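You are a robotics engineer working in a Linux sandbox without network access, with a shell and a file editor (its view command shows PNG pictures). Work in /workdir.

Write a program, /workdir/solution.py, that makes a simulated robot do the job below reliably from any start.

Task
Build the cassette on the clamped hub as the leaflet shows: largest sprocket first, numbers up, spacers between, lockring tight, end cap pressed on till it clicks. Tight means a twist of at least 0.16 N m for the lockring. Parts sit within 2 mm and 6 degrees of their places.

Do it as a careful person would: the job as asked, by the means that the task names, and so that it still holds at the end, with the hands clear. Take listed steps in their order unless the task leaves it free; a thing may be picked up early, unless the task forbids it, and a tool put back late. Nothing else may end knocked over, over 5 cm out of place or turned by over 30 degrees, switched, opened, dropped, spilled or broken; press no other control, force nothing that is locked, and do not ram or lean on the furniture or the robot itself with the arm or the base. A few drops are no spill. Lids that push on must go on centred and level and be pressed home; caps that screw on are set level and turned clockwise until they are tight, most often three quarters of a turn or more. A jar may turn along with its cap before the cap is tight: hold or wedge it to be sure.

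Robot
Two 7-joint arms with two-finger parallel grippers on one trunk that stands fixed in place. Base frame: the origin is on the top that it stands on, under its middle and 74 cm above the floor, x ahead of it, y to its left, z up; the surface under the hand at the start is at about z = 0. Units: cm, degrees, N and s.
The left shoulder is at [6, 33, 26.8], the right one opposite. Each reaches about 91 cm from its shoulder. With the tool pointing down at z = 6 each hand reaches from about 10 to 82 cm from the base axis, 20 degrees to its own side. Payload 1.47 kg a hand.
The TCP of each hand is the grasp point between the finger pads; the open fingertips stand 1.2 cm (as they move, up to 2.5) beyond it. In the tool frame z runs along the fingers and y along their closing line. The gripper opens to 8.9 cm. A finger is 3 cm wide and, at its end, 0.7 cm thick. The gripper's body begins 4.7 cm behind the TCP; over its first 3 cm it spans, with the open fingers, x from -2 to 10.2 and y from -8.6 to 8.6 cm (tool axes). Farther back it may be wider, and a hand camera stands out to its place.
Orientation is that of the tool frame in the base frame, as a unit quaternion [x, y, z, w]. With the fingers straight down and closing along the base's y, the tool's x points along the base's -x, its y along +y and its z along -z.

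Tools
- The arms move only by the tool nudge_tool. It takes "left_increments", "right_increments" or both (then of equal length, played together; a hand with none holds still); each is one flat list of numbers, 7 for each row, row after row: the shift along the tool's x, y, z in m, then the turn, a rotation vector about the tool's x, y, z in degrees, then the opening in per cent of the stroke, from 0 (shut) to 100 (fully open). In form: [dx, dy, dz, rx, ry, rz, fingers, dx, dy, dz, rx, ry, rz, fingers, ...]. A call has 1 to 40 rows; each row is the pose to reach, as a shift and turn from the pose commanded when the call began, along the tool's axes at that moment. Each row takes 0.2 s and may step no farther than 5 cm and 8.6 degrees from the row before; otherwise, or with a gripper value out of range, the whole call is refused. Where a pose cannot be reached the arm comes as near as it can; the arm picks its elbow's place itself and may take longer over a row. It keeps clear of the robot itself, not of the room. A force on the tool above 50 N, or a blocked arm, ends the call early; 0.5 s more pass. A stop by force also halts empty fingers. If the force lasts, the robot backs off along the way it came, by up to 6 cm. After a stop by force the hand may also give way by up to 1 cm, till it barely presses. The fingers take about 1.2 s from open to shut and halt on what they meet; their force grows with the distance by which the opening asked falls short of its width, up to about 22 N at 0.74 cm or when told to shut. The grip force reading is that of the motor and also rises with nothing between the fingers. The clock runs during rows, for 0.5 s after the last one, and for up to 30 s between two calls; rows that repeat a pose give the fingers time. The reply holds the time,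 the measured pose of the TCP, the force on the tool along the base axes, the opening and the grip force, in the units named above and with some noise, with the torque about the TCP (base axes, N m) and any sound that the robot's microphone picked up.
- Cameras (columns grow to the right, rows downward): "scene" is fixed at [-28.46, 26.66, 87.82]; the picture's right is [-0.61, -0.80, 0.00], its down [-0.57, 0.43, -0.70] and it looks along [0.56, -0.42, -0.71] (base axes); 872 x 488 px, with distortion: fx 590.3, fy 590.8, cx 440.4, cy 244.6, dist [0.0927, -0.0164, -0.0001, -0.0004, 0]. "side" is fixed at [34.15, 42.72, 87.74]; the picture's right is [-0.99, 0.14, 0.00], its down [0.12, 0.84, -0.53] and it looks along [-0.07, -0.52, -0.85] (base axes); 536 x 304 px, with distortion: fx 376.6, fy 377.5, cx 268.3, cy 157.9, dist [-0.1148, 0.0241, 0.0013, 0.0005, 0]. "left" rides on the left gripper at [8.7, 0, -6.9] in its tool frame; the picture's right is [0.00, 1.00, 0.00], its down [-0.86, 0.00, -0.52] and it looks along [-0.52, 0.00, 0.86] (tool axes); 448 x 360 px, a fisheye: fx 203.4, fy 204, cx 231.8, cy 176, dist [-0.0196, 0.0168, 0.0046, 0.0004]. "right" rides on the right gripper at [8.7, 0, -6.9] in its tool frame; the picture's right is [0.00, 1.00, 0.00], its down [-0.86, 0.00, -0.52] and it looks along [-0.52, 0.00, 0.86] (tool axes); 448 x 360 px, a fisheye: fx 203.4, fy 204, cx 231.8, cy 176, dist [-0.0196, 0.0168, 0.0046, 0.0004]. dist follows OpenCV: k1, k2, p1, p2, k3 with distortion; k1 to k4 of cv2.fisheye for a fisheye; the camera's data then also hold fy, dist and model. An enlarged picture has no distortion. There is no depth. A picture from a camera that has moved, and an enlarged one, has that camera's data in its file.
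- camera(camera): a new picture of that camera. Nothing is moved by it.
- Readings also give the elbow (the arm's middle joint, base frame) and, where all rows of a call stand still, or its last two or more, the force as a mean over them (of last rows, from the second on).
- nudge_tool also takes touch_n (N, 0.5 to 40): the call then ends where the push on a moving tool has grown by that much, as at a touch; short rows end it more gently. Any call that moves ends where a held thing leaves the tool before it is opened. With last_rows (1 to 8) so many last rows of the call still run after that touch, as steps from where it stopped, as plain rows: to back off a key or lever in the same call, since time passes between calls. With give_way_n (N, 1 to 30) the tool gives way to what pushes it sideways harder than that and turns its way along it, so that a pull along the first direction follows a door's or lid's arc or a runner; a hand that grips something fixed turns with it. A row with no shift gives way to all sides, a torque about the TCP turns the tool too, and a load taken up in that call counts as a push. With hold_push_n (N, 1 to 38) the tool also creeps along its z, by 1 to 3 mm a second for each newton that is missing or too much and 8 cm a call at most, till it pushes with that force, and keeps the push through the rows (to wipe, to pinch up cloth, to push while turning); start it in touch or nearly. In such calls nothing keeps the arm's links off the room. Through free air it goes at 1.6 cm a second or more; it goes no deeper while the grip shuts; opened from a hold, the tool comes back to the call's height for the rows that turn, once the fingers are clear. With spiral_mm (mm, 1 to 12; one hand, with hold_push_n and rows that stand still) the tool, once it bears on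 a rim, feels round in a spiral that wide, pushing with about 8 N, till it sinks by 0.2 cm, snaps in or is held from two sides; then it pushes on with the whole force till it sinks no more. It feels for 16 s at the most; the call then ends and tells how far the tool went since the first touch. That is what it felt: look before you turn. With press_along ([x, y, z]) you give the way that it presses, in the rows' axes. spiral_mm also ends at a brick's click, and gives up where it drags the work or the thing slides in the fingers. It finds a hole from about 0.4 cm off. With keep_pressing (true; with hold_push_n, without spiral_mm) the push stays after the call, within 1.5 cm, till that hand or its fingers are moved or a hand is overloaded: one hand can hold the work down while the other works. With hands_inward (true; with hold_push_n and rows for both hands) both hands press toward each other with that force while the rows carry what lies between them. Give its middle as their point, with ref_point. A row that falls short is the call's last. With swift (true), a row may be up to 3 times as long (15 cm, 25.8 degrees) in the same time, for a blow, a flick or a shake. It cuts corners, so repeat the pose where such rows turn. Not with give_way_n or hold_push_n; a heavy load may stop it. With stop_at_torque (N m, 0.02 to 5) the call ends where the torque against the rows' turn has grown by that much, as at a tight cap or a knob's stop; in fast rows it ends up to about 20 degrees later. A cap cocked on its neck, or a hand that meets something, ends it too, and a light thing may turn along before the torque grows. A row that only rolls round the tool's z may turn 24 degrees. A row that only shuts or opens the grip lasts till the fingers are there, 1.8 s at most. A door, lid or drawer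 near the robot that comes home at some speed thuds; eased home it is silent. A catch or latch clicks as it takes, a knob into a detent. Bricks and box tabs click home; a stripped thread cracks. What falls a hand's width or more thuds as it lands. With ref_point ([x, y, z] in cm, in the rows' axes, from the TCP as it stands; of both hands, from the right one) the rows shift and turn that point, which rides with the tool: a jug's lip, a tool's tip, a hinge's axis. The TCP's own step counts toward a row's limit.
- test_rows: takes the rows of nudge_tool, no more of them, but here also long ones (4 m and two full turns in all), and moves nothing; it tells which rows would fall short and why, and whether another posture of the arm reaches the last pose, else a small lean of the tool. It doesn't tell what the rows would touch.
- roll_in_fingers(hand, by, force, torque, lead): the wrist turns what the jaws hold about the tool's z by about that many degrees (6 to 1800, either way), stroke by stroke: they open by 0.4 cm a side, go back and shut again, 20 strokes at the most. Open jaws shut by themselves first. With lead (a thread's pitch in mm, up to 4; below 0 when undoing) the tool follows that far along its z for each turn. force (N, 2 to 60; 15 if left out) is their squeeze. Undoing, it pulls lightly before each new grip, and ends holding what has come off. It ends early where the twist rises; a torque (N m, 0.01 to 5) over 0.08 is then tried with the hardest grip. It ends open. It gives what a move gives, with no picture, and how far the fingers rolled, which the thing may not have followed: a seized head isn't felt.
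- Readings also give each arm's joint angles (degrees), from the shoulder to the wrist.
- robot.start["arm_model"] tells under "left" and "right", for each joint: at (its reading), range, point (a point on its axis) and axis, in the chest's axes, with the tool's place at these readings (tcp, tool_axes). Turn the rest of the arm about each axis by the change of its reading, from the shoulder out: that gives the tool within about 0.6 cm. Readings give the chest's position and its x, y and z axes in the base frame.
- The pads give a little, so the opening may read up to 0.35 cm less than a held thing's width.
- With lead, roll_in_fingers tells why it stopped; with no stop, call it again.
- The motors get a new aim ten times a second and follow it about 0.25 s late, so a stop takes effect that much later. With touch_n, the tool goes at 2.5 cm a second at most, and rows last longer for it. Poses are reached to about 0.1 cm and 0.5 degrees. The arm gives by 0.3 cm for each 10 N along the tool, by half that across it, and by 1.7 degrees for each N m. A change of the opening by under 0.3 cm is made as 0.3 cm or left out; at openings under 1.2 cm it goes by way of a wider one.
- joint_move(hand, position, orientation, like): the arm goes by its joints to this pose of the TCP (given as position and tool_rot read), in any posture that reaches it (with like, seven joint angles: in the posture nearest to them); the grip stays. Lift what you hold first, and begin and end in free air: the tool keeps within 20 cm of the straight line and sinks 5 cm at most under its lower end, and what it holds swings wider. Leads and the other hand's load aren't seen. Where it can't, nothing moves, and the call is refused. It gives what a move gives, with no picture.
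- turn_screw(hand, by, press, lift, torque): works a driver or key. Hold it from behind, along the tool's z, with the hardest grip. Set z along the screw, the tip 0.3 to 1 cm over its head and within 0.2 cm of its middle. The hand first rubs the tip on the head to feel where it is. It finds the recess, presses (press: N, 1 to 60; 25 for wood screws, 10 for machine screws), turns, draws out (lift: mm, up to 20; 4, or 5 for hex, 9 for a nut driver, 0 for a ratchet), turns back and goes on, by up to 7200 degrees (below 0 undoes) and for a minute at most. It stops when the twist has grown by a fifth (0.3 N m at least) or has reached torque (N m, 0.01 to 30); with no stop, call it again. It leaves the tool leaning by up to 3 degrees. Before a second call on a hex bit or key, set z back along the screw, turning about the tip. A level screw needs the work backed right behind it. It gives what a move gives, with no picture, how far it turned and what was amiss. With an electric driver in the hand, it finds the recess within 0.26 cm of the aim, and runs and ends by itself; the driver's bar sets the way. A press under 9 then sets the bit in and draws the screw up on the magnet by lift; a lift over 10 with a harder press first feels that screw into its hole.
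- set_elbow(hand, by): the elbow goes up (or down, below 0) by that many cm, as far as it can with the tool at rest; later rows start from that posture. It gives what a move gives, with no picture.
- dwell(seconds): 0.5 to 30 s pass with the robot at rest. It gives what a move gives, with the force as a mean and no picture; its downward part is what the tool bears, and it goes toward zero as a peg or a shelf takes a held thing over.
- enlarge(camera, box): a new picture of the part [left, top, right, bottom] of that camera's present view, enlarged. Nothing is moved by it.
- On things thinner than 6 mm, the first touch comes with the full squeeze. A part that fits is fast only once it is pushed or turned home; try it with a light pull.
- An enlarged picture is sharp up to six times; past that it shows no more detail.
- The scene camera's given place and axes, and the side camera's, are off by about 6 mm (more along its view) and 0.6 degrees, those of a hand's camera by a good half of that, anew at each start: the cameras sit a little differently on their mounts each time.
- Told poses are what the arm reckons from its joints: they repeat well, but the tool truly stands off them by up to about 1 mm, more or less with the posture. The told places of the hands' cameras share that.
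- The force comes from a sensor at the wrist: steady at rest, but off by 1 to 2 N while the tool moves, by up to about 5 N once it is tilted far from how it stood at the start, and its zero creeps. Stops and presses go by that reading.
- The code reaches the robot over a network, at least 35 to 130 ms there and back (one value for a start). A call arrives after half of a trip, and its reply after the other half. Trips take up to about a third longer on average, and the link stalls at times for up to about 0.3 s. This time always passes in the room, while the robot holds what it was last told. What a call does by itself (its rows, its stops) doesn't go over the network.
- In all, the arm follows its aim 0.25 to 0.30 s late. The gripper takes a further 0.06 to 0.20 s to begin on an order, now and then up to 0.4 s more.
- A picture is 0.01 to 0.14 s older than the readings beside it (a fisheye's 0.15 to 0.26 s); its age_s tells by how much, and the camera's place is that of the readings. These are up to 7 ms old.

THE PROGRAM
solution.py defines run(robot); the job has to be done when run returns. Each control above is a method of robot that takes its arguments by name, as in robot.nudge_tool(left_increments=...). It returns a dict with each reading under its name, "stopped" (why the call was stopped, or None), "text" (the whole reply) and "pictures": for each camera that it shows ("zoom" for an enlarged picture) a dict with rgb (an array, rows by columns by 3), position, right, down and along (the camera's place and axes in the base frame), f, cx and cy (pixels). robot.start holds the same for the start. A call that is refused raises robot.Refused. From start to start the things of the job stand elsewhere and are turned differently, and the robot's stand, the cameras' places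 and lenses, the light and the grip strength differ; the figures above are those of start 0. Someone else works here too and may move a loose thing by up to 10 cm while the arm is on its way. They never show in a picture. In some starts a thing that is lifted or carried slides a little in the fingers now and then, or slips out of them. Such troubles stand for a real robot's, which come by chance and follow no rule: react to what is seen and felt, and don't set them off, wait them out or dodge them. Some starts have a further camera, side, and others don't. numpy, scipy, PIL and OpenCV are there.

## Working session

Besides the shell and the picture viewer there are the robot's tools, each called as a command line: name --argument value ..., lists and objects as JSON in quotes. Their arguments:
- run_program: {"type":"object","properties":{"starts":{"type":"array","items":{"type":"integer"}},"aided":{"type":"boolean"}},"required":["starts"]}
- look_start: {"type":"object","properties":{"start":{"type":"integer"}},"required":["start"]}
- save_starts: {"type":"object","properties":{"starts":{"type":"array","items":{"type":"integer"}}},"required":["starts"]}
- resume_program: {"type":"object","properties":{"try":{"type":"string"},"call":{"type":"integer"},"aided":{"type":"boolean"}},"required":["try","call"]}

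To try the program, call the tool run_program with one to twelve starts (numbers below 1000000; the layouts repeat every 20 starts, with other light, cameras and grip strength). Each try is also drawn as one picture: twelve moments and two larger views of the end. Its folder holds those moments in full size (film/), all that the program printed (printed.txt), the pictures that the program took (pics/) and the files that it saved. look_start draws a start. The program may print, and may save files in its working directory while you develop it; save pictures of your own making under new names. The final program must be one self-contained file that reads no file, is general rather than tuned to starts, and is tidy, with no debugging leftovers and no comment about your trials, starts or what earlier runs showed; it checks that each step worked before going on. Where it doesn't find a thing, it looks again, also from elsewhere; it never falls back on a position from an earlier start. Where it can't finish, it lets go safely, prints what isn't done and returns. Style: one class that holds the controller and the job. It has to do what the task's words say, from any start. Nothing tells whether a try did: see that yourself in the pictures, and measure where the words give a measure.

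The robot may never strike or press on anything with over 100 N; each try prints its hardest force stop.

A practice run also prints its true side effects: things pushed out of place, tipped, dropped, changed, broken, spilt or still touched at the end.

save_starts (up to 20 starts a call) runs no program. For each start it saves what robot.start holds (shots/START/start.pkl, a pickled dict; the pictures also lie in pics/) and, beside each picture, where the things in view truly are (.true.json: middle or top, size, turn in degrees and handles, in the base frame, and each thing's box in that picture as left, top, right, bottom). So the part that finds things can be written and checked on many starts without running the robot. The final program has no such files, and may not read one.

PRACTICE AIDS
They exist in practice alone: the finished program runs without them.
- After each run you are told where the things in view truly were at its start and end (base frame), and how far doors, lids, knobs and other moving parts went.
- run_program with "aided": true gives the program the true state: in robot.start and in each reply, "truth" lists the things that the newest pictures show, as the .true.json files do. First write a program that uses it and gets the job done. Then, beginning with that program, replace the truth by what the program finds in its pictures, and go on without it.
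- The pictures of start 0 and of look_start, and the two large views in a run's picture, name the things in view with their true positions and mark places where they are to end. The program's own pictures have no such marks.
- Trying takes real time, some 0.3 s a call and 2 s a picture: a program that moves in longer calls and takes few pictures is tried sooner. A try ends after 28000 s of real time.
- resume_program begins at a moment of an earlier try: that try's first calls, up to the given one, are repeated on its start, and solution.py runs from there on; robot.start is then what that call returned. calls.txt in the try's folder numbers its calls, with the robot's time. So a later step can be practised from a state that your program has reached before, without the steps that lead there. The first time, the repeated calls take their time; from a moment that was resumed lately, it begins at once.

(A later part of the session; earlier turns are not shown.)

```bash
cd /workdir; cat src/p6_fit.py src/p7_find.py src/p8_survey.py
```

```text
    def plan_view(self, picture, middle, half, step):
        """The picture redrawn on the level through middle: the base-frame points of its cells and their tones."""
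        points = middle + grid(half, step)
        return points, sample(picture["tone"], self.project(picture, points))

    @staticmethod
    def peaks(points, score, floor, apart):
        """The best-scoring points above floor, best first and no two of them nearer than apart."""
        score, found = np.nan_to_num(score, nan=-np.inf), []
        while score.max() > floor and len(found) < 20:
            found.append(points.reshape(-1, 3)[score.argmax()])
            score = np.where(np.linalg.norm(points - found[-1], axis=-1) < apart, -np.inf, score)
        return found

    def strokes(self, picture, shape):
        """The middles of a shape's strokes in a picture and the unit vectors across them, toward the lighter side."""
        ends = self.project(picture, shape)
        run = unit(ends[..., 1, :] - ends[..., 0, :] + 1e-9)
        return ends.mean(-2), np.stack([-run[..., 1], run[..., 0]], -1)

    @staticmethod
    def contrast(picture, ahead, behind, mix):
        """The step in tone between two sets of pixels: signed for one mix, and by size for a pair of mixes."""
        step = np.nan_to_num(sample(picture["tone"], ahead) - sample(picture["tone"], behind)) @ np.transpose(mix)
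        return step if np.ndim(mix) == 1 else np.linalg.norm(step, axis=-1)

    def support(self, picture, shapes, mix, blur=1.0):
        """How well the picture's edges back each of these shapes, from 0 to 1."""
        middles, across = self.strokes(picture, shapes)
        step = self.contrast(picture, middles + blur * across, middles - blur * across, mix)
        return np.tanh(step / 0.25).mean(-1)

    def fit(self, picture, model, guess, mix, reach=4.0, faint=0.06):
        """Draws a model, a function from numbers to strokes, onto the nearest edges within reach pixels.

        Gives the numbers and the share of the strokes that lie on an edge.
        """
        values = np.array(guess, float)
        for span in (reach, reach * 0.6, 2.0, 1.5, 1.5):
            middles, across = self.strokes(picture, model(values))
            offsets = np.arange(-span - 0.5, span + 0.6, 0.25)
            line = middles[:, None] + offsets[:, None] * across[:, None]
            step = self.contrast(picture, line + 0.75 * across[:, None], line - 0.75 * across[:, None], mix)
            crest = (step[:, 1:-1] >= step[:, :-2]) & (step[:, 1:-1] > step[:, 2:])
            worth = crest * np.clip(step[:, 1:-1], 0, None) * np.exp(-0.5 * (offsets[1:-1] / span) ** 2)
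            best, each = worth.argmax(1) + 1, np.arange(len(step))
            before, top, after = (step[each, best + k] for k in (-1, 0, 1))
            miss = offsets[best] + np.clip(0.125 * (after - before) / np.maximum(2 * top - before - after, 1e-6), -1, 1)
            seen = (worth.max(1) > 0) & (top > faint)
            jac = np.stack([((self.strokes(picture, model(values + 0.01 * e))[0] - middles) * across).sum(1) / 0.01
                            for e in np.eye(len(values))], 1)
            change = np.zeros(len(values))
            for scale in (span, span / 2, span / 4, 0.4):
                weight = seen * np.clip(top, 0, 0.3) / (1 + ((miss - jac @ change) / scale) ** 2) ** 2
                normal = jac.T @ (jac * weight[:, None])
                change = np.linalg.solve(normal + 1e-3 * np.diag((jac ** 2).sum(0) + 1e-3), jac.T @ (weight * miss))
            values += change
        return values, float(np.mean(seen & (np.abs(miss - jac @ change) < 0.8)))

    def eye(self, picture, middle, axes=LEVEL):
        """Where a picture's camera stands, in the axes of a body."""
        return (self.camera(picture)[0] - middle) @ axes

    def locate(self, picture, shape, middle, axes, mix, half, swing=0, free=(0, 1, 2), reach=(8, 4)):
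        """Finds a rigid shape within half cm and swing degrees of a pose: its middle, its axes and how well it fits.

        free lists what may change: 0 to 2 are shifts along the body's axes and 3 to 5 turns about them.
        """
        chosen = np.eye(6)[list(free)]

        def model(v):
            change = v @ chosen
            return (shape @ turn(change[3:], 5).T + change[:3]) @ axes.T + middle

        pixel = np.linalg.norm(self.eye(picture, middle)) / picture["f"]
        step = max(1.5 * pixel, half / 12)
        spots = grid(half, step).reshape(-1, 3)
        twists = np.linspace(-swing, swing, int(swing) + 1) / 5
        sparse = slice(None, None, len(shape) // 200 + 1)
        scores = [self.support(picture, model(twist * chosen[:, 5])[sparse] + (spots @ axes.T)[:, None, None], mix,
                               step / pixel) for twist in twists]
        n, spot = np.unravel_index(np.argmax(scores), np.shape(scores))
        values = chosen @ np.r_[spots[spot], 0, 0, twists[n]]
        for span in reach:
            values, share = self.fit(picture, model, values, mix, span)
        change = values @ chosen
        return middle + axes @ change[:3], axes @ turn(change[3:], 5), share

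    # ------------------------------------------------------------------ finding things

    def hub_guesses(self, pictures):
        """Places where pictures from above show a bright flange over a blue vice, the likeliest first."""
        step, score = 0.25, 0
        apart = np.linalg.norm(grid(4.5, step), axis=-1)
        flange, around, vice = (apart > 2.1) & (apart < 3.0), (apart > 3.3) & (apart < 4.2), apart < 4.5
        for picture in pictures:
            for z, mix, pattern in ((FLANGE_TOP, GREY, flange / flange.sum() - around / around.sum()),
                                    (1.0, BLUE, 2 * vice / vice.sum())):
                points, tone = self.plan_view(picture, level((28, 0), z), 27, step)
                score += cv2.filter2D(np.nan_to_num(tone @ mix - np.nanmedian(tone @ mix)), -1, pattern)
        return self.peaks(points * [1, 1, 0], np.where(points[..., 0] < 43, score, 0), 0.3, 4)

    def hub_model(self, xy, rise=0.0, flange=True):
        """The circles of the hub as seen from above; rise lifts them, to allow for the camera's height."""
        rings = [(0.855, 14.8, -1), (0.593, 16.1, 1), (0.5, AXLE_TOP, -1)] + [(FLANGE_RADIUS, FLANGE_TOP, -1)] * flange
        return np.vstack([circle(level(xy, z + rise), radius)[:, ::way] for radius, z, way in rings])

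    def bare_hub(self, picture, guess):
        """The hub's axis and how much nearer it looks than it should, in a picture from above; None if not there."""
        spots = level(guess, 0) + grid(1.5, 0.1).reshape(-1, 3)
        flange = circle(UP * FLANGE_TOP, FLANGE_RADIUS)[:, ::-1]
        spot = spots[self.support(picture, flange + spots[:, None, None], GREY, 0.2 * picture["f"] / 24).argmax()]
        values, _ = self.fit(picture, lambda v: flange + v, spot, GREY, 10)
        values, share = self.fit(picture, lambda v: self.hub_model(v, v[2]), values, GREY, 3)
        self.log('bare hub', values, share)  #DBG
        return values if share > 0.6 else None

    def spline_phase(self, picture, xy, rise):
        """The bearing of one of the hub's splines, from the bright spots that their ends make."""
        angles = np.arange(360)
        ring = np.array([1.565, 1.59])[:, None, None] * heading(angles) + level(xy, BODY_TOP + rise)
        tone = (sample(picture["tone"], self.project(picture, ring)) @ GREY).mean(0)
        return np.angle(tone @ np.exp(2j * np.pi * angles / SPLINE_PITCH), deg=True) * SPLINE_PITCH / 360

    def pegged_spacers(self, picture):
        """The top middles of the spacers that a picture shows on their pegs."""
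        step, eye = 0.15, self.camera(picture)[0]
        points, tone = self.plan_view(picture, level(self.hub, PEG_TOP), 30, step)
        grey = np.nan_to_num(tone @ GREY, nan=float(np.nanmean(tone)))
        apart = np.hypot(*np.mgrid[-17:18, -17:18]) * step
        pattern = -np.exp(-0.5 * ((apart - (SPACER_RADIUS + PEG_RADIUS) / 2) / 0.2) ** 2)
        score = cv2.matchTemplate(grey, pattern.astype(np.float32), cv2.TM_CCOEFF_NORMED)
        found = []
        for guess in self.peaks(points[17:-17, 17:-17], score, 0.5, 3.5):
            shape = np.vstack([silhouette(circle(guess, SPACER_RADIUS), 0.2, eye), circle(guess, PEG_RADIUS)[:, ::-1]])
            shift, share = self.fit(picture, lambda v: shape + level(v, 0), (0, 0), GREY, 2.5)
            if share > 0.6:
                found.append(guess + level(shift, 0))
        return found

    def rack_guesses(self, pictures):
        """Middles and yaws of the wooden boards that may be racks, nearest to the hub first."""
        step = 0.3
        views = [self.plan_view(picture, level(self.hub, RACK_TOP), 51, step) for picture in pictures]
        blue = np.ma.masked_invalid([tone @ BLUE for _, tone in views])
        wood = np.clip((np.ma.median(blue, (1, 2))[:, None, None] - blue) / 0.25, 0, 1).mean(0).filled(0)
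        yaws, scores, points = np.arange(-45, 46, 3), [], views[0][0]
        for yaw in yaws:
            out = (np.abs(grid(14.4, step) @ turn(UP, yaw))[..., :2] - RACK_HALF).max(-1)
            inside, margin = out < 0, (out > 0.2) & (out < 1.2)
            scores.append(cv2.filter2D(wood.astype(np.float32), -1, inside / inside.sum() - margin / margin.sum()))
        found = self.peaks(points, np.max(scores, 0), 0.35, 9)
        return [(p, yaws[np.argmax(scores, 0)[(points == p).all(-1)][0]])
                for p in sorted(found, key=lambda p: np.linalg.norm(p - self.hub))]

    def slots(self, picture, middle, yaw):
        """The floors of a rack's slots, each with the axes of a plate that stands in it with its number to the robot."""
        axes = turn(UP, yaw)
        corners = np.array([(1, -1, 0), (1, 1, 0), (-1, 1, 0), (-1, -1, 0)]) * (*RACK_HALF, 0)
        shape = silhouette(polygon(corners, 16), RACK_TOP, self.eye(picture, middle, axes))
        middle, axes, share = self.locate(picture, shape, middle, axes, BLUE, 2.4, 8, (0, 1, 5))
        self.log('rack', middle, bearing_of(axes[:, 0]), share)  #DBG
        standing = turn(axes[:, 1], 2) @ np.column_stack([-UP, -axes[:, 1], -axes[:, 0]])
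        return [(level(middle + axes[:, 0] * (SLOT_PITCH * n - 0.35), SLOT_FLOOR), standing) for n in range(-2, 3)]

    def showing(self, picture, k, middle, axes):
        """The edges of a standing plate that show above the rack, in its own axes."""
        shape = plate_edges(k, self.eye(picture, middle, axes))
        return shape[(shape @ axes[2] + middle[2]).min(1) > RACK_TOP]

    def standing_plate(self, picture, k, middle, axes, half):
        """Finds a plate that stands within half cm of a pose: its middle, its axes and how well it fits."""
        def settle(start, tried):
            shape = self.showing(picture, k, start, tried)
            start = self.locate(picture, shape @ tried.T, start, LEVEL, EITHER, half, free=(0, 1), reach=[3])[0]
            return self.locate(picture, shape, start, tried, EITHER, 0.1, 4, range(6), reach=(4, 2))

        side = np.cross(UP, axes[:, 2])
        found = max((settle(middle, turn(side, lean) @ axes) for lean in (-2, 0, 2)), key=share_of)
        if found[2] < 0.6:
            rolled = [found[1] @ turn(UP, angle) for angle in range(0, 360, 3)]
            shapes = [self.showing(picture, k, found[0], a)[::2] @ a.T + found[0] for a in rolled]
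            spots = (grid(0.3, 0.1) @ found[1].T).reshape(-1, 1, 1, 3)
            best = np.argmax([self.support(picture, shape + spots, EITHER).max() for shape in shapes])
            found = max(found, settle(found[0], rolled[best]), key=share_of)
        self.log('standing', k, found[0], found[0] - middle, np.degrees(found[1][:, 2] - axes[:, 2]), np.degrees(found[1][:, 0] - axes[:, 0]), found[2])  #DBG
        return found

    def find_plate(self, picture, k, middle, axes, half, swing):
        shape = plate_edges(k, self.eye(picture, middle, axes))
        return self.locate(picture, shape, middle, axes, EITHER, half, swing, range(6))

    def find_axle(self, picture):
        shape = self.hub_model(ORIGIN, flange=False)
        return self.locate(picture, shape, self.axis[picture["hand"]], LEVEL, GREY, 0.6, free=(0, 1), reach=[3])[0]

    def find_stack(self, hand):
        """The hub's axis as this hand's camera sees it now, by the near rims of the plates that are on it."""
        guess = self.axis[hand]
        picture = self.snap(hand, level(guess, 11.5), 7.5)
        eye, rims = self.eye(picture, guess), []
        for k, yaw in self.stacked.items():
            rim = rim_shape(k) @ turn(UP, yaw).T + UP * (seat(k) + PLATE_THICK / 2)
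            rim = rim[unit(rim.mean(1)[:, :2]) @ unit(eye[:2]) > -0.35]
            rims += [rim, rim[flanks(rim, eye)] - UP * PLATE_THICK]
        axis, _, share = self.locate(picture, np.vstack(rims), guess, LEVEL, EITHER, 0.3, reach=[3])
        self.log('stack', axis - guess, share)  #DBG
        return axis if share > 0.25 else guess

    def find_round(self, picture, name, top, half, axes=LEVEL, held=False):
        """Finds a round part whose top is within half cm of a place: that top, the part's axes and how well it fits."""
        picture = self.coarsened(picture, top, 0.07 if name == "lockring" else 0.025)
        shape = round_edges(name, self.eye(picture, top, axes), hole=held)
        reach = (20, 8, 3) if held else (8, 3)
        return self.locate(picture, shape, top, axes, ROUND[name][3], half, free=range(5 if held else 3), reach=reach)

    def loose_guesses(self, picture, name):
        """Places on the bench near the hub where a picture may show this part, the likeliest first."""
        radius, _, _, mix, height, _ = ROUND[name]
        step = 0.15
        points, tone = self.plan_view(picture, level(self.hub, height * 0.7), 30, step)
        tone = np.nan_to_num(tone @ mix, nan=float(np.nanmedian(tone @ mix)))
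        apart = np.linalg.norm(grid(radius + 1.5, step), axis=-1)
        part = (apart < radius - 0.1) & (apart >= ROUND[name][1])
        around = (apart > radius + 0.5) & (apart < radius + 1.5)
        score = cv2.filter2D(tone, -1, around / around.sum() - part / part.sum())
        near = np.linalg.norm((points - self.hub)[..., :2], axis=-1)
        score[(near > 29) | (near < 4) | (points[..., 0] > self.hub[0] + 16)] = 0
        return [level(p, height) for p in self.peaks(points, score, 0.3, 3)]

    # ------------------------------------------------------------------ survey

    def find_hub(self):
        """Looks over the bench with both hands and checks the likeliest places of the hub from close by."""
        for x, y in ((27, 12), (33, 5)):
            for hand, eye in zip(HANDS, np.array([(x, y, 47.0), (x, -y, 47.0)])):
                self.park(OTHER[hand])
                self.look(hand, eye, level(eye, 0))
                self.wide.append(self.wide_snap(hand, level(eye, 0), 60))
            for guess in self.hub_guesses(self.wide)[:3]:
                self.look("right", level(guess, 34), guess)
                seen = self.bare_hub(self.snap("right", level(guess, 12), 4.5), guess)
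                if seen is not None:
                    self.hub = level(seen, 0)
                    self.boxes = self.room(self.hub)
                    return
        raise RuntimeError("the hub is not to be seen")

    def calibrate(self, hand):
        """Finds a camera's mount error and the hub's axis, from how hub and spacers look at two bearings."""
        self.park(OTHER[hand])
        close, bearings = [], range(0, 360, 20)
        for _ in range(5):
            bearing = self.look(hand, level(self.hub, 34), self.hub, bearings)
            bearings = range(bearing + 120, bearing + 241, 20)
            self.wide.append(self.wide_snap(hand, self.hub, 30))
            picture = self.snap(hand, level(self.hub, 12), 4.5)
            seen = self.bare_hub(picture, self.hub)
            if seen is not None:
                close.append((picture, self.project(picture, self.hub_model(seen, seen[2])[::12, 0])))
                self.phase = self.spline_phase(picture, seen, seen[2])
            if len(close) == 2:
                break
        else:
            raise RuntimeError("the hub does not show from above")
        rings, sightings = [], []
        for picture in self.wide:
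            for ring in self.pegged_spacers(picture) if picture["hand"] == hand else []:
                n = next((n for n, known in enumerate(rings) if np.linalg.norm(ring - known) < 2), len(rings))
                rings += [ring] * (n == len(rings))
                sightings.append((picture, n, self.project(picture, ring)))

        def misses(v):
            mount, axis, places = v[:6], v[6:8], v[8:].reshape(-1, 2)
            far = [(self.project(p, level(places[n], PEG_TOP), mount) - at) * 350 / p["f"] for p, n, at in sightings]
            near = [(self.project(p, self.hub_model(axis)[::12, 0], mount) - at) * 730 / p["f"] for p, at in close]
            return np.r_[np.ravel(far), np.ravel(near), mount[:3] / 0.5, mount[3:] / 0.4]

        guess = np.r_[np.zeros(6), self.hub[:2], np.reshape(rings, (-1, 3))[:, :2].ravel()]
        found = least_squares(misses, guess, loss="soft_l1").x
        self.mount[hand], self.axis[hand] = found[:6], level(found[6:8], 0)
        self.spacers = [level(xy, PEG_TOP) for xy in found[8:].reshape(-1, 2)]
        self.log('calib', hand, found[:8], self.phase, len(rings), len(sightings))  #DBG

    def rack_contents(self, pictures, middle, yaw, wanted):
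        """A rack's slots, and for each one how much the pictures speak for each of the wanted plates."""
        spots = grid(0.4, 0.1).reshape(-1, 1, 1, 3)

        def evidence(k, foot, axes):
            p = foot - axes[:, 0] * PLATES[k][1]
            return sum(self.support(picture, self.showing(picture, k, p, axes)[::2] @ axes.T + p + spots, EITHER).max()
                       ** 0.5 for picture in pictures)

        readings = [self.slots(picture, middle, yaw) for picture in pictures]
        return max(((slots, np.array([[evidence(k, *slot) for k in wanted] for slot in slots])) for slots in readings),
                   key=lambda reading: reading[1].max(1).sum())

    def find_racked(self, wide):
        """Finds the racks in wide pictures, then looks at each from two sides to tell which plate stands where."""
        wanted = [k for k in range(len(PLATES)) if k not in self.stacked]
        slots, scores = [], []
        guesses = [(p, yaw) for p, yaw in self.rack_guesses(wide) if np.linalg.norm(p - self.hub) > 15]
        for side in (1, -1):
            for middle, yaw in [(p, yaw) for p, yaw in guesses if (p - self.hub)[1] * side > 0][:1]:
                eyes = [level(middle + heading(yaw) * ahead, 38) for ahead in (9, -13)]
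                pictures = [self.overview(eye, middle + 2 * UP, 15) for eye in eyes]
                stands, score = self.rack_contents(pictures, middle, yaw, wanted)
                slots += stands
                scores += list(score)
        rows, columns = linear_sum_assignment(np.reshape(scores, (-1, len(wanted))), maximize=True)
        self.racked = {wanted[c]: (slots[r][0] - slots[r][1][:, 0] * PLATES[wanted[c]][1], slots[r][1])
                       for r, c in zip(rows, columns)}
        self.log('racked', [wanted[c] for c in columns], np.array([scores[r][c] for r, c in zip(rows, columns)], float))  #DBG

    def survey(self):
        self.wide = []
        for hand in HANDS:
            self.grip(hand, STROKE)
        self.find_hub()
        for hand in HANDS[::-1]:
            self.calibrate(hand)
        self.hub = (self.axis["left"] + self.axis["right"]) / 2
        self.find_racked(self.wide)

    def viewpoints(self):
        """Pictures of the bench round the hub from one place after another, beginning with another one each time."""
        places = np.array([(-10, 0, 40), (-4, 12, 40), (-4, -12, 40), (-14, 8, 32), (-14, -8, 32), (4, 0, 42)])
        for place in np.roll(places, -self.searches, 0):
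            self.searches += 1
            try:
                picture = self.overview(self.hub + place, self.hub + place * [1, 1, 0] / 2, 28)
            except RuntimeError:
                continue
            yield picture
```

```bash
cd /workdir; cat src/p9_plate.py
```

```text
    # ------------------------------------------------------------------ plates

    @staticmethod
    def bite(k):
        """How far from a plate's middle the TCP holds it: deep, but clear of the hub if the plate is fed that way."""
        return finger_reach(0) + (0.6 if k >= FIRST_SMALL else max(2.3, PLATES[k][1] - 3.2))

    def pick_track(self, k, lean, flip):
        middle, plate = self.racked[k]
        face = plate[:, 2]
        rise = unit(UP - face * face[2])
        along = turn(face, lean) @ -rise
        grasp, clear = middle - along * self.bite(k), middle - along * (PLATES[k][1] + finger_reach(0) + 1.5)
        way = [clear - along * 3 - face * 6, clear, grasp, grasp + rise * 2.5, grasp + rise * 2.5 - along * 5.5]
        return [(p, tool_frame(along, flip * face)) for p in way]

    def feed_track(self, hand, k, bearing, flip):
        """The poses that hold a pinched plate over the hub from this side, numbers up, lower it and leave it."""
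        along = turn(np.cross(heading(bearing), UP), 5 if k else 8) @ -heading(bearing)
        axes = tool_frame(along, flip * unit(UP - along * along[2]))
        heights = (22, 21) if k >= FIRST_SMALL else (20, FEED_DEPTH)
        high, low = (level(self.axis[hand], z) - along * self.bite(k) for z in heights)
        return [(high, axes), (low, axes), (low - along * 6, axes)]

    def mismatch(self, k, plate):
        """The turn that brings the notches of a plate with these axes over the splines."""
        return wrap(self.phase - bearing_of(plate[:, 0]), SPLINE_PITCH) if k else 0.0

    def feeds(self, hand, k, flip, held):
        """The tracks that feed a plate with these axes in the tool frame, and what its notches make each one cost."""
        tracks = [self.feed_track(hand, k, bearing if hand == "left" else -bearing, flip) for bearing in FEED_BEARINGS]
        turns = np.array([self.mismatch(k, track[0][1] @ held) for track in tracks])
        return tracks, 60 * np.maximum(np.abs(turns) - 5, 0) * (k < FIRST_SMALL)

    def choose_pinch(self, k):
        """Sends a hand to the pinch that suits both the rack and the hub; gives the hand, the lean and the flip."""
        holds = [(lean, flip) for lean in range(-50, 51, 10) for flip in (1, -1)]
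        tracks, extra = [self.pick_track(k, *hold) for hold in holds], {}
        for hand in HANDS:
            costs = {flip: self.costs(hand, self.feeds(hand, k, flip, LEVEL)[0], 1) for flip in (1, -1)}
            extra[hand] = np.array([
                2 * abs(lean) + (costs[flip] + self.feeds(hand, k, flip, track[0][1].T @ self.racked[k][1])[1]).min()
                for (lean, flip), track in zip(holds, tracks)])
        hand, n = self.send(tracks, 1.9, extra)
        self.log('hold', k, hand, holds[n])  #DBG
        return hand, *holds[n]

    def sight_plate(self, hand, k):
        """Takes a last look at a racked plate, and forgets its place if it is not there.

        A plate that is gripped while it leans wedges in its slot, so the pose that is kept is the upright one.
        """
        middle, axes = self.racked.pop(k)
        middle, axes, share = self.standing_plate(self.snap(hand, middle, PLATES[k][1] + 2), k, middle, axes, 1.5)
        if share < 0.5:
            raise RuntimeError("the plate is not in its slot")
        righting = turn(np.cross(UP, axes[:, 2]), np.degrees(axes[2, 2]))
        height = middle[2] - (SLOT_FLOOR + RACK_TOP) / 2
        self.racked[k] = middle + (UP - UP @ righting) * height, righting @ axes

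    def reslot(self, k):
        """Takes a small sprocket that is too near an arm's column by its rim and stands it two slots farther off."""
        across = rim_width(k)

        def track(lean, flip):
            middle, plate = self.racked[k]
            face = unit(plate[:, 2] * [1, 1, 0])
            along, low = (turn(np.cross(face, UP), lean) @ v for v in (-UP, -face))
            grasp = middle + along * (0.75 - finger_reach(across)) - low * 0.7
            way = [-along * 8, -along * 5, ORIGIN, UP * 2.5, UP * 2.5 - face * 2 * SLOT_PITCH]
            return [(grasp + p, tool_frame(along, flip * np.cross(UP, face))) for p in way]

        holds = [(lean, flip) for lean in range(25, 51, 5) for flip in (1, -1)]
        hand, n = self.send([track(*hold) for hold in holds], across + 1.2)
        self.sight_plate(hand, k)
        way, (middle, plate) = track(*holds[n]), self.racked[k]
        self.pick(hand, way, across - 0.5, across + 0.4)
        top, axes = way[-1]
        for aside in (0, 0.12, -0.12, 0.24, -0.24):
            goal = top + plate[:, 2] * aside - UP * 2.5
            self.glide(hand, [(goal + UP * 2.2, axes), (goal, axes)], step=0.5, touch_n=4)
            if self.pose(hand)[0][2] < goal[2] + 0.9:
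                break
        self.let_go(hand, across + 1.2)
        self.shift(hand, -7 * axes[:, 2])
        self.racked[k] = middle + goal - way[2][0], plate

    def take_plate(self, k):
        """Pinches a plate and brings it over the hub; gives the hand and the plate's pose in its tool frame."""
        try:
            hand, lean, flip = self.choose_pinch(k)
        except RuntimeError:
            if k < FIRST_SMALL or self.racked[k][0][0] > self.hub[0] - 3:
                raise
            self.reslot(k)
            hand, lean, flip = self.choose_pinch(k)
        self.sight_plate(hand, k)
        track = self.pick_track(k, lean, flip)
        offset, held = UP * self.bite(k), track[2][1].T @ self.racked[k][1]
        self.pick(hand, track, 0.04, 0.5)
        rim = heading(np.arange(0, 360, 30))[:, [0, 2, 1]] * (PLATES[k][1] - 1) + offset
        self.load[hand], self.carried = np.c_[rim, np.full(len(rim), 1.3)], k
        self.go(hand, *self.feeds(hand, k, flip, held))
        return hand, offset, held

    def plate_in_hand(self, viewer, hand, k, offset, held, rough):
        """Where a plate sits in a hand, as the viewer's camera sees it: its pose in the tool frame and the picture."""
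        p, axes = self.pose(hand)
        picture = self.snap(viewer, p + axes @ offset, PLATES[k][1] + 1.0)
        for half, swing in ((0.2, 2), (1.2, 12), (2.0, 30))[rough:]:
            middle, plate, share = self.find_plate(picture, k, p + axes @ offset, axes @ held, half, swing)
            self.log('in hand', k, 'slide', (middle - p) @ axes - offset, np.degrees(Rotation.from_matrix(axes.T @ plate @ held.T).as_rotvec()), share)  #DBG
            if share > 0.4:
                return (middle - p) @ axes, axes.T @ plate, picture
        raise RuntimeError("the plate does not show in the fingers")

    def release_plate(self, hand, k):
        self.let_go(hand, 0.8)
        self.shift(hand, self.aim[hand][1][:, 2] * (self.bite(k) - PLATES[k][1] - 3.6), step=1)

    def feed_plate(self, k, hand, offset, held):
        """Lines a pinched plate up under the other hand's camera, starts it on the splines and lets it slide."""
        viewer = OTHER[hand]
        self.shift(hand, -2.7 * UP, rest=0)
        self.grip(viewer, STROKE)
        self.look(viewer, level(self.axis[viewer], 36), self.axis[viewer])
        for n, twist in enumerate((0, *TWISTS)):
            offset, held, picture = self.plate_in_hand(viewer, hand, k, offset, held, rough=n == 0)
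            axle, axes = self.find_axle(picture), self.pose(hand)[1]
            self.log('feed', k, self.pose(hand)[0] + axes @ offset - axle, self.mismatch(k, axes @ held))  #DBG
            axes = turn(UP, self.mismatch(k, axes @ held) + twist) @ axes
            if n == 0:
                self.glide(hand, [(level(axle, 17.3) - axes @ offset, axes)], rest=0)
            self.glide(hand, [(level(axle, 15.2 if n else 15.7) - axes @ offset, axes)], touch_n=4)
            if n and self.thread(hand, offset, level(axle, FEED_DEPTH), axes, BODY_TOP - 0.25):
                break
            if n:
                self.glide(hand, [(level(axle, 15.7) - axes @ offset, axes)])
        else:
            raise RuntimeError("the plate does not go onto the splines")
        self.shift(hand, UP * (FEED_DEPTH - (self.aim[hand][0] + axes @ offset)[2]), rest=0)
        self.stacked[k] = bearing_of((axes @ held)[:, 0])
        self.release_plate(hand, k)
        self.shift(hand, 5 * UP, rest=0)

    def hand_over(self, k, giver, offset, held):
        """The other hand takes a pinched sprocket by its rim; gives the sprocket's pose in its tool frame."""
        hand, across = OTHER[giver], rim_width(k)
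        self.shift(giver, -UP, rest=0)

        def track():
            p, axes = self.pose(giver)
            plate, away = axes @ held, bearing_of(held[2])
            tool = tool_frame(-plate[:, 2], plate @ heading(away + 90 - wrap(away, 360 / PLATES[k][0])))
            return [(p + axes @ offset + plate[:, 2] * (finger_reach(across) + z), tool) for z in (5, 1.5, -0.35)]

        self.grip(hand, min(STROKE, across + 1.6))
        load, self.load[giver] = self.load[giver], NO_LOAD
        try:
            self.go(hand, [track()])
            for n in (1, 2):
                offset, held, _ = self.plate_in_hand(hand, giver, k, offset, held, rough=n == 1)
                self.glide(hand, track()[n:n + 1], touch_n=5)
            self.grip(hand, 0)
            if abs(self.width(hand) - across) > 0.45:
                self.grip(hand, min(STROKE, across + 1.6))
                raise RuntimeError("the second hand did not get the sprocket by its rim")
        finally:
            self.load[giver] = load
        (p, axes), (q, others) = self.pose(hand), self.pose(giver)
        self.release_plate(giver, k)
        self.park(giver)
        return (q + others @ offset - p) @ axes, axes.T @ others @ held

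    def lower_plate(self, k, hand, offset, held):
        """Sets a sprocket that is held by its rim on the splines."""
        for n, twist in enumerate((0, *TWISTS)):
            offset, held, _ = self.plate_in_hand(hand, hand, k, offset, held, rough=False)
            axis, plate = self.find_stack(hand), self.pose(hand)[1] @ held
            yaw = bearing_of(plate[:, 0]) + self.mismatch(k, plate)
            axes = turn(UP, yaw + twist) @ held.T
            self.glide(hand, [(level(axis, 15.2 if n else 17.0) - axes @ offset, axes)], touch_n=5)
            home, limit = axis + UP * (seat(k) - 0.3), axis[2] + max(BODY_TOP - 0.25, seat(k) + 0.15)
            if n and self.thread(hand, offset, home, axes, limit) or n == len(TWISTS):
                break
            if n:
                self.glide(hand, [(level(axis, 17.0) - axes @ offset, axes)])
        self.stacked[k] = yaw
        self.let_go(hand, min(STROKE, rim_width(k) + 0.9))
        self.glide(hand, [(level(self.aim[hand][0], 22), axes)])

    def hub_tracks(self, hand, heights, bearings=range(0, 360, 20)):
        return [[(level(self.axis[hand], z), upright(b)) for z in heights] for b in bearings]

    def press(self, hand, top, opening, force=6, rub=None, bearings=range(0, 360, 20)):
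        """Presses down with a fingertip on each side of the axle; gives how far above top the tips were stopped.

        rub is a shift and a twist through which the fingertips drag what they press on, with a wiggle at the end.
        """
        self.park(OTHER[hand])
        self.grip(hand, opening)
        reach = finger_reach(opening)
        tracks = self.hub_tracks(hand, (22, max(16, top + 1) + reach, top + reach - 0.06 * force), bearings)
        track = tracks[self.go(hand, tracks)]
        self.glide(hand, track[1:2], rest=0)
        self.glide(hand, track[2:], step=0.4, touch_n=force)
        if rub is not None:
            p, axes = self.aim[hand]
            way = [(p + rub[0] + a / 5000 * heading(a), turn(UP, rub[1] + 3 * heading(a / 2)[1]) @ axes)
                   for a in range(0, 721, 40)]
            self.glide(hand, way, step=0.1, spin=2, hold_push_n=4)
            self.shift(hand, 0.5 * UP)
            self.glide(hand, [(level(self.aim[hand][0], track[2][0][2]), self.aim[hand][1])], step=0.3, touch_n=force)
        height = self.pose(hand)[0][2] - reach - top
        self.log('press', top, height, rub)  #DBG
        self.glide(hand, [(level(self.aim[hand][0], 20), self.aim[hand][1])])
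        return height

    def plate_on_hub(self, hand, k):
        """How a plate lies on the hub: its middle from the axle's foot and its axes; None if it does not show."""
        self.grip(hand, STROKE)
        self.look(hand, level(self.axis[hand], 36), self.axis[hand])
        picture = self.snap(hand, level(self.hub, seat(k)), PLATES[k][1] + 1.6)
        axle, flat = self.find_axle(picture), turn(UP, self.stacked[k])
        centred = [(level(axle, z), flat) for z in np.linspace(seat(k), BODY_TOP, 4)]
        hooked = [(level(axle, BODY_TOP - tilt / 60) + 0.8 * heading(a), turn(heading(a + 90), tilt) @ flat)
                  for a in range(0, 360, 30) for tilt in (10, 25)]
        for poses in (centred, hooked):
            middle, plate, share = max((self.find_plate(picture, k, *pose, 0.5, 20) for pose in poses), key=share_of)
            self.log('on hub', k, middle - level(axle, seat(k)), np.degrees(plate[:2, 2]), self.mismatch(k, plate), share)  #DBG
            if share > 0.35:
                return middle - axle, plate
        return None

    def seat_plate(self, hand, k):
        """Presses a plate home; where it stays high, drags it to where the camera says that it belongs."""
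        top, rub = seat(k) + PLATE_THICK / 2, None
        for n in range(6):
            height = self.press(hand, top, 3.9 if k else 5.5, 6 + n, rub, range(70 * n, 70 * n + (60 if n else 360), 20))
            if height < 0.14:
                return
            seen = self.plate_on_hub(hand, k)
            rub = (-level(seen[0], 0), self.mismatch(k, seen[1])) if seen else (ORIGIN, 12 * (-1) ** n)
            if height < 0.24 and np.linalg.norm(rub[0]) < (0.12 if k else 0.3) and abs(rub[1]) < 3:
                return
        raise RuntimeError("the plate does not go home")

    def fit_plate(self, k):
        hand = self.nearer_hand()
        if k not in self.stacked:
            if k not in self.racked:
                self.find_racked(list(islice(self.viewpoints(), 3)))
            if k not in self.racked:
                raise RuntimeError("the plate is not to be seen")
            giver, offset, held = self.take_plate(k)
            hand = OTHER[giver]
            if k < FIRST_SMALL:
                self.feed_plate(k, giver, offset, held)
            else:
                self.lower_plate(k, hand, *self.hand_over(k, giver, offset, held))
        self.racked.pop(k, None)
        self.seat_plate(hand, k)

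    def nearer_hand(self):
        return min(HANDS, key=lambda hand: np.linalg.norm(self.pose(hand)[0] - self.hub))
```

```bash
cd /workdir; cat src/pa_ring.py src/pb_job.py; cat dev/xh.py; cat lg.sh; cat dev/off.py; ls runs | tail -40
```

```text
    # ------------------------------------------------------------------ round parts

    @staticmethod
    def rim_track(name, top, lean, bearing):
        """The way to take a round part by its rim; leaning fingers hold it near their lower edge."""
        axes = turn(upright(bearing)[:, 1], lean) @ upright(bearing)
        along, high, aside = axes[:, 2], axes[:, 0] * np.sign(axes[2, 0]), min(1, abs(lean) / 25)
        tips = top + UP * ((1.5 - aside) * high[2] - ROUND[name][5]) + high * aside
        grasp = tips - along * finger_reach(2 * ROUND[name][0])
        return [(grasp + p, axes) for p in (-along * 8, -along * 4, ORIGIN, UP * 1.5, UP * 1.5 - along * 4)]

    def take_round(self, name, tops):
        """Takes the handiest of some round parts, striking it from the list; gives the hand and its pose in the tool."""
        radius = ROUND[name][0]
        for leans in ([0], [0, 15, -15, 25, -25, 35, -35, 45, -45]):
            holds = [(n, lean, b) for n in range(len(tops)) for lean in leans for b in range(0, 360, 20)]
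            tracks = [self.rim_track(name, tops[n], lean, b) for n, lean, b in holds]
            if min(self.costs(hand, tracks, 2 * radius + 1).min() for hand in HANDS) < 150:
                break
        beside = [any(0 < np.linalg.norm(top - tops[n]) < 7 and abs(unit(top - tops[n]) @ track[0][1][:, 1]) > 0.7
                      for top in tops) for (n, _, _), track in zip(holds, tracks)]
        extra = 4 * np.abs([lean for _, lean, _ in holds]) + 40 * np.array(beside)
        hand, best = self.send(tracks, 2 * radius + (1 if name == "spacer" else 1.6), extra)
        n, lean, bearing = holds[best]
        guess = tops.pop(n)
        self.glide(hand, tracks[best][1:2])
        top, _, share = self.find_round(self.snap(hand, guess, radius + 1.6), name, guess, 1.3)
        self.log('take', name, hand, lean, bearing, top, top - guess, share)  #DBG
        if share < 0.55 or abs(top[2] - guess[2]) > 0.5:
            raise RuntimeError(f"the {name} is not where it was seen")
        track = self.rim_track(name, top, lean, bearing)
        self.pick(hand, track, 2 * radius - 0.22, 2 * radius + 0.2)
        grasp, axes = track[2]
        self.load[hand] = np.array([[*(top - grasp - UP * ROUND[name][2] / 2) @ axes, radius + 0.4]])
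        return hand, (top - grasp) @ axes, axes.T

    def round_in_hand(self, hand, name, offset, held):
        """Where a round part sits in the fingers: the middle of its top and its axes, in the tool frame."""
        p, axes = self.pose(hand)
        picture = self.snap(hand, p + axes @ offset, ROUND[name][0] + 1.3)
        top, part, share = max((self.find_round(picture, name, p + axes @ offset, 1.0, turn(axes[:, 1], tilt) @ axes @ held, True)
                                for tilt in (0, 15, -15)), key=share_of)
        self.log('in hand', name, 'slide', (top - p) @ axes - offset, np.degrees(part[:2, 2]), share)  #DBG
        if share < 0.45:
            raise RuntimeError(f"the {name} does not show in the fingers")
        return (top - p) @ axes, axes.T @ part

    def set_round(self, hand, name, offset, held, start, rest, force):
        """Lines a held round part up with the hub, its top at the height start, and lowers it toward the height rest.

        It is let go once it is within 0.3 cm of that, or as near as the fingertips allow.
        """
        above = AXLE_TOP + ROUND[name][4] * (name != "spacer") + 1.9
        turns = [turn(UP, b) @ held.T for b in range(0, 360, 20)]
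        tracks = [[(level(self.axis[hand], z) - a @ offset, a) for z in (above + 2.5, above, rest)] for a in turns]
        self.glide(hand, tracks[self.go(hand, tracks)][1:2])
        for n in range(4):
            offset, held = self.round_in_hand(hand, name, offset, held)
            axis, axes = self.find_stack(hand), self.pose(hand)[1]
            tilt = np.degrees(np.cross(axes @ held[:, 2], UP))
            axes = turn(tilt, np.linalg.norm(tilt) > 3) @ axes
            goal = rest
            if name == "spacer":
                tips = axes[2] @ (UP * finger_reach(self.width(hand)) - offset) - 1.5 * abs(axes[2, 0])
                goal = rest - SPACER_THICK - tips
            self.glide(hand, [(level(axis, z) - axes @ offset, axes) for z in (above - 0.8, start)], rest=0, step=1.5)
            if self.thread(hand, offset, level(axis, goal - 0.3), axes, goal + 0.3, force) or n == 3:
                break
            self.glide(hand, [(level(axis, above) - axes @ offset, axes)], step=1.5)
        self.placed.add(name)
        self.let_go(hand, 2 * ROUND[name][0] + 0.9)
        self.glide(hand, [(level(self.aim[hand][0], 20.5), axes)])

    def fit_spacer(self, k):
        hand, top = self.nearer_hand(), seat(k) + PLATE_THICK / 2 + SPACER_THICK
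        if "spacer" not in self.placed:
            if not self.spacers:
                self.spacers = next(filter(None, map(self.pegged_spacers, self.viewpoints())), [])
            if not self.spacers:
                raise RuntimeError("no spacer is to be seen")
            try:
                hand, offset, held = self.take_round("spacer", self.spacers)
            except RuntimeError:
                self.spacers = []
                raise
            self.set_round(hand, "spacer", offset, held, 15.3, top, 5)
        for n in range(4):
            rub = (ORIGIN, 0) if n else None
            if self.press(hand, top, 3.75, 6, rub, range(90 * n, 90 * n + (60 if n else 360), 20)) < 0.22:
                return self.placed.remove("spacer")
        raise RuntimeError("the spacer does not go home")

    def take_loose(self, name):
        """Finds a round part on the bench and takes it."""
        for picture in self.viewpoints():
            found = [self.find_round(picture, name, guess, 1.0) for guess in self.loose_guesses(picture, name)[:5]]
            self.log('loose', name, [(np.round(f[0], 1).tolist(), round(f[2], 2)) for f in found])  #DBG
            for top, _, share in sorted(found, key=share_of, reverse=True):
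                if share > 0.7:
                    sight = top - self.camera(picture)[0]
                    rise = ROUND[name][4] - top[2]
                    if abs(rise) < 6:
                        return self.take_round(name, [top + sight * rise / sight[2]])
        raise RuntimeError(f"the {name} is not to be seen")

    def twist_held(self, hand):
        """The twist in N m that the gripped lockring bears when the fingers try to turn it on."""
        self.grip(hand, 0)
        slack, twists = self.reading[hand + "_moment"][2], []
        for _ in range(4):
            p, axes = self.aim[hand]
            self.glide(hand, [(p, turn(UP, -2) @ axes)], spin=1, rest=2)
            twists.append(self.reading[hand + "_moment"][2] - slack)
        self.grip(hand, 5.2)
        self.log('twists', np.array(twists))  #DBG
        return np.median(twists)

    def fit_lockring(self):
        hand = self.nearer_hand()
        if "lockring" not in self.placed:
            hand, offset, held = self.take_loose("lockring")
            self.set_round(hand, "lockring", offset, held, 17.0, LOCKRING_SET, 6)
        self.park(OTHER[hand])
        self.grip(hand, 5.2)
        tracks = self.hub_tracks(hand, (22, 20, 17))
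        track = tracks[self.go(hand, tracks)]
        self.glide(hand, track[1:2])
        axis, axes = self.find_stack(hand), track[0][1]
        for n in range(5):
            tips = level(axis, max(LOCKRING_SET - 0.2 * n, LOCKRING_TIGHT + 0.1) - 0.7)
            self.glide(hand, [(tips + UP * finger_reach(3.8), axes)], opening=5.2, touch_n=5)
            reply = self.robot.roll_in_fingers(hand=hand, by=720, lead=1.0, torque=0.22)
            self.take_in(hand, reply)
            self.log('roll', reply['fingers rolled'], reply['stopped'], reply['text'].split('strokes')[1][:150], self.pose(hand)[0])  #DBG
            axes = upright(bearing_of(self.aim[hand][1][:, 0]))
            if reply["fingers rolled"] < 715 or n == 4:
                self.glide(hand, [(tips + UP * finger_reach(3.8), axes)], opening=5.2, touch_n=5)
                if self.twist_held(hand) > 0.185:
                    break
        else:
            raise RuntimeError("the lockring does not come tight")
        self.shift(hand, 4 * UP)
        if self.press(hand, LOCKRING_TIGHT, 2.5) > 0.2:
            raise RuntimeError("the lockring is tight but not down on the sprockets")

    def fit_cap(self):
        hand = self.nearer_hand()
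        if "end cap" not in self.placed:
            hand, offset, held = self.take_loose("end cap")
            self.heard = ""
            self.set_round(hand, "end cap", offset, held, 18.6, CAP_HOME + 0.6, 14)
        for force in (24, 30, 36):
            if self.press(hand, CAP_HOME, 0.3, force) < 0.25 and ("snap" in self.heard or "click" in self.heard):
                return
        raise RuntimeError("the end cap does not click home")

    # ------------------------------------------------------------------ the job

    def clear_hands(self):
        """Draws both hands clear of the work and puts down whatever they hold."""
        for hand in sorted(HANDS, key=lambda hand: not self.opening[hand]):
            with suppress(RuntimeError, self.robot.Refused):
                if not self.opening[hand] and self.clearance(hand, self.joints(hand))[0] < 2:
                    self.shift(hand, 5 * UP, step=1.5)
                    self.log('lifted clear')  #DBG
                if not self.opening[hand] and hand in self.source:
                    self.put_back(hand)
            with suppress(RuntimeError, self.robot.Refused):
                self.back_off(hand)
                self.park(hand)
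        self.carried = None

    def persist(self, name, step):
        """Tries a step until it has worked; tells whether it did."""
        for attempt in range(6):
            try:
                self.log('STEP', name)  #DBG
                step()
                return True
            except (RuntimeError, self.robot.Refused) as trouble:
                print(f"{name}: {trouble}")
                self.log('TROUBLE', name, trouble)  #DBG
                self.on_trouble()  #DBG
                self.clear_hands()
        return False

    def on_trouble(self):  #DBG
        pass  #DBG

    def steps(self):
        steps = [("survey", self.survey)]
        for k, (teeth, _) in enumerate(PLATES):
            steps.append((f"{teeth}-tooth sprocket" if teeth else "spoke guard", partial(self.fit_plate, k)))
            if 0 < k < len(PLATES) - 1:
                steps.append((f"spacer {k}", partial(self.fit_spacer, k)))
        return steps + [("lockring", self.fit_lockring), ("end cap", self.fit_cap)]

    def build(self):
        steps = self.steps()
        while steps and self.persist(*steps[0]):
            steps.pop(0)
            self.checkpoint(len(steps))  #DBG
        self.clear_hands()
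        print("Not done: " + ", ".join(name for name, _ in steps) if steps else "The cassette is built.")

    def checkpoint(self, n):  #DBG
        import pickle  #DBG
        d = {k: v for k, v in self.__dict__.items() if k not in ('robot', 'reading', 'log', 'wide')}  #DBG
        d['last'] = {k: v for k, v in self.reading.items() if k not in ('pictures', 'truth')}  #DBG
        d['first'] = {**d['last'], 'pictures': {h: {**self.robot.start['pictures'][h], 'rgb': np.zeros((360, 448, 0), np.uint8)} for h in HANDS}}  #DBG
        pickle.dump(d, open(f'left{n}.pkl', 'wb'))  #DBG


def run(robot):
    CassetteBuilder(robot).build()

HUBS={0:(26,-9),1:(31,11),2:(26,1),3:(26,-4),4:(36,16),5:(31,-9),6:(36,16),7:(36,16),8:(26,1),9:(31,11),10:(36,6),11:(36,6),12:(36,-4),13:(26,-4),14:(36,16),15:(31,11),16:(36,-14),17:(31,1),18:(36,16),19:(31,-4)}
import pickle,os
def save(c,name):
    d={k:v for k,v in c.__dict__.items() if k not in ('robot','reading','log')}
    d['last']={k:v for k,v in c.reading.items() if k not in ('pictures','truth')}; d['first']={**d['last'],'pictures':{h:{**c.robot.start['pictures'][h],'rgb':np.zeros((360,448,0),np.uint8)} for h in HANDS}}
    pickle.dump(d,open(name+'.pkl','wb'))
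def truth(c,tag=''):
    r=c.robot.camera(camera='scene')
    T=r.get('truth',[])
    c.log('TRUTH',tag,' '.join(f"{t['centre'][2]}"+(f"(d{np.linalg.norm(np.array(t['centre'][:2])-c.hub[:2]):.1f},t{t['tilt']})" if t['tilt']>1 or np.linalg.norm(np.array(t['centre'][:2])-c.hub[:2])>.17 else '') for t in sorted(T,key=lambda t:t['centre'][2]) if np.linalg.norm(np.array(t['centre'][:2])-c.hub[:2])<5))
    return T
def prep(robot,s):
    c=CassetteBuilder(robot); W={}
    for h,y in (('left',12),('right',-12)):
        c.park(OTHER[h]); eye=np.array([27,y,47.]); c.look(h,eye,level(eye,0)); W[h]=[c.snap(h,level(eye,0),60)]
    c.hub=np.array([*HUBS[s],0.]); c.boxes=c.room(c.hub)
    c.racked={k:(np.array(m),np.array(n)) for k,(m,n) in TRUE[s]['plates'].items()}
    for h in ('right','left'): c.calibrate(h,W[h])
    c.hub=(c.axis['left']+c.axis['right'])/2
    return c
#!/bin/bash
# compact log of a run: lg.sh dir [from-regex] [lines]
sed -n "/${2:-.}/,\$p" runs/$1/log.txt | grep -v '] jm' | awk '!/glide/ || /stopped|sound|reach/' | sed -E "s/np.float64//g; s/, \[[0-9.]+, [0-9.]+, 0\.[23]\]\)/)/g; s/stopped in row ([0-9]+) .*/STOP\1/; s/sprocket //g" | cut -c1-${4:-210} | head -${3:-70}
import sys,glob,json,pickle,time,os; sys.path.insert(0,'/workdir/dev'); sys.path.insert(0,'/workdir'); os.chdir('/workdir')
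os.system('cat src/p*.py > dev/sol.py')
from sol import *
from true import TRUE
from mont import mont
np.set_printoptions(precision=2,suppress=True,linewidth=200)
class Fake:
    class Refused(Exception): pass
    def __init__(s,n): s.start=pickle.load(open(f'shots/{n%20}/start.pkl','rb'))
def ctl(n=0):
    c=CassetteBuilder(Fake(n)); c.log=lambda *a: print(*[np.round(i,2) if isinstance(i,(float,np.ndarray)) else i for i in a]); return c
def pic(f,hand='left'):
    j=json.load(open(f[:-4]+'.json')); j['rgb']=cv2.imread(f)[:,:,::-1].copy(); p=CassetteBuilder.develop(hand,j); p['rgb']=j['rgb']; p['file']=f; return p
def files(d): return sorted(glob.glob(f'runs/{d}/pics/*_zoom.png'))
def draw(c,p,shapes,k=2,col=(0,255,0)):
    im=cv2.resize(p['rgb'][:,:,::-1],None,fx=k,fy=k,interpolation=cv2.INTER_CUBIC)
    for s in shapes:
        for a,b in (c.project(p,s)+.5)*k-.5:
            if np.isfinite([a,b]).all() and np.abs([a,b]).max()<1e4:
                a,b=a*.75+b*.25,a*.25+b*.75; cv2.line(im,tuple(int(v*16) for v in a),tuple(int(v*16) for v in b),col,1,cv2.LINE_AA,4)
    return im
def state(run,name):
    s=pickle.load(open(f'runs/{run}/{name}.pkl','rb')); c=ctl(0); c.robot.start=s.pop('first'); c.__dict__.update(s); c.reading=s['last']; return c
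def why(c,hand,track,width,n=150):
    for m,(p,ax) in enumerate(track):
        q=c.rng.uniform([-120, -70, -120, 40, -170, 0, -170], [120, 90, 120, 170, 170, 150, 170],(n,7))
        q,ok=c.inverse(hand,p,ax,q,50); q=q[ok]
        q=q[np.minimum(q - JOINT_RANGE[:, 0], JOINT_RANGE[:, 1] - q).min(1)>13] if len(q) else q
        if not len(q): print('  ',m,'no ik'); continue
        g=c.clearance(hand,q,width,m>0,REST); b=g.argmax(); ce,r,link=c.balls(hand,q[b],width); k=(link>=2)&((link<8)|(m==0))
        bx=[]
        for middle,axes,half in c.boxes:
            out=np.abs((ce[0,k]-middle)@axes)-half; bx.append((np.linalg.norm(np.maximum(out,0),axis=1)+np.minimum(out.max(1),0)-r[k]).min())
        print('  ',m,len(q),g[b].round(1),q[b].round(),'col',drum_gap(ce[:,link>=3],r[link>=3],COLUMNS).round(1),'drums',drum_gap(ce[:,k],r[k],c.drums()).round(1),'box',np.round(bx,1))

def at(d,t,n=1):
    """zoom pictures of a run taken at about time t"""
    T=[float(l.split()[1]) for l in open(f'runs/{d}/calls.txt') if 'enlarge' in l]; F=files(d)
    return [f for f,x in zip(F,T) if t-1.0<x<t+1.0]
021_start4
022_start0
023_start0
024_start0
025_start0
026_start0
027_start0
028_start0
029_start0
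030_start0
031_start0
032_start0
033_start101
033_start104
034_start104
035_start0
036_start200
036_start201
036_start202
036_start203
036_start204
036_start205
036_start206
036_start207
036_start208
036_start209
036_start210
036_start211
037_start201
037_start202
037_start205
037_start206
037_start207
037_start209
037_start210
037_start211
037_start212
037_start214
037_start215
037_start216
```

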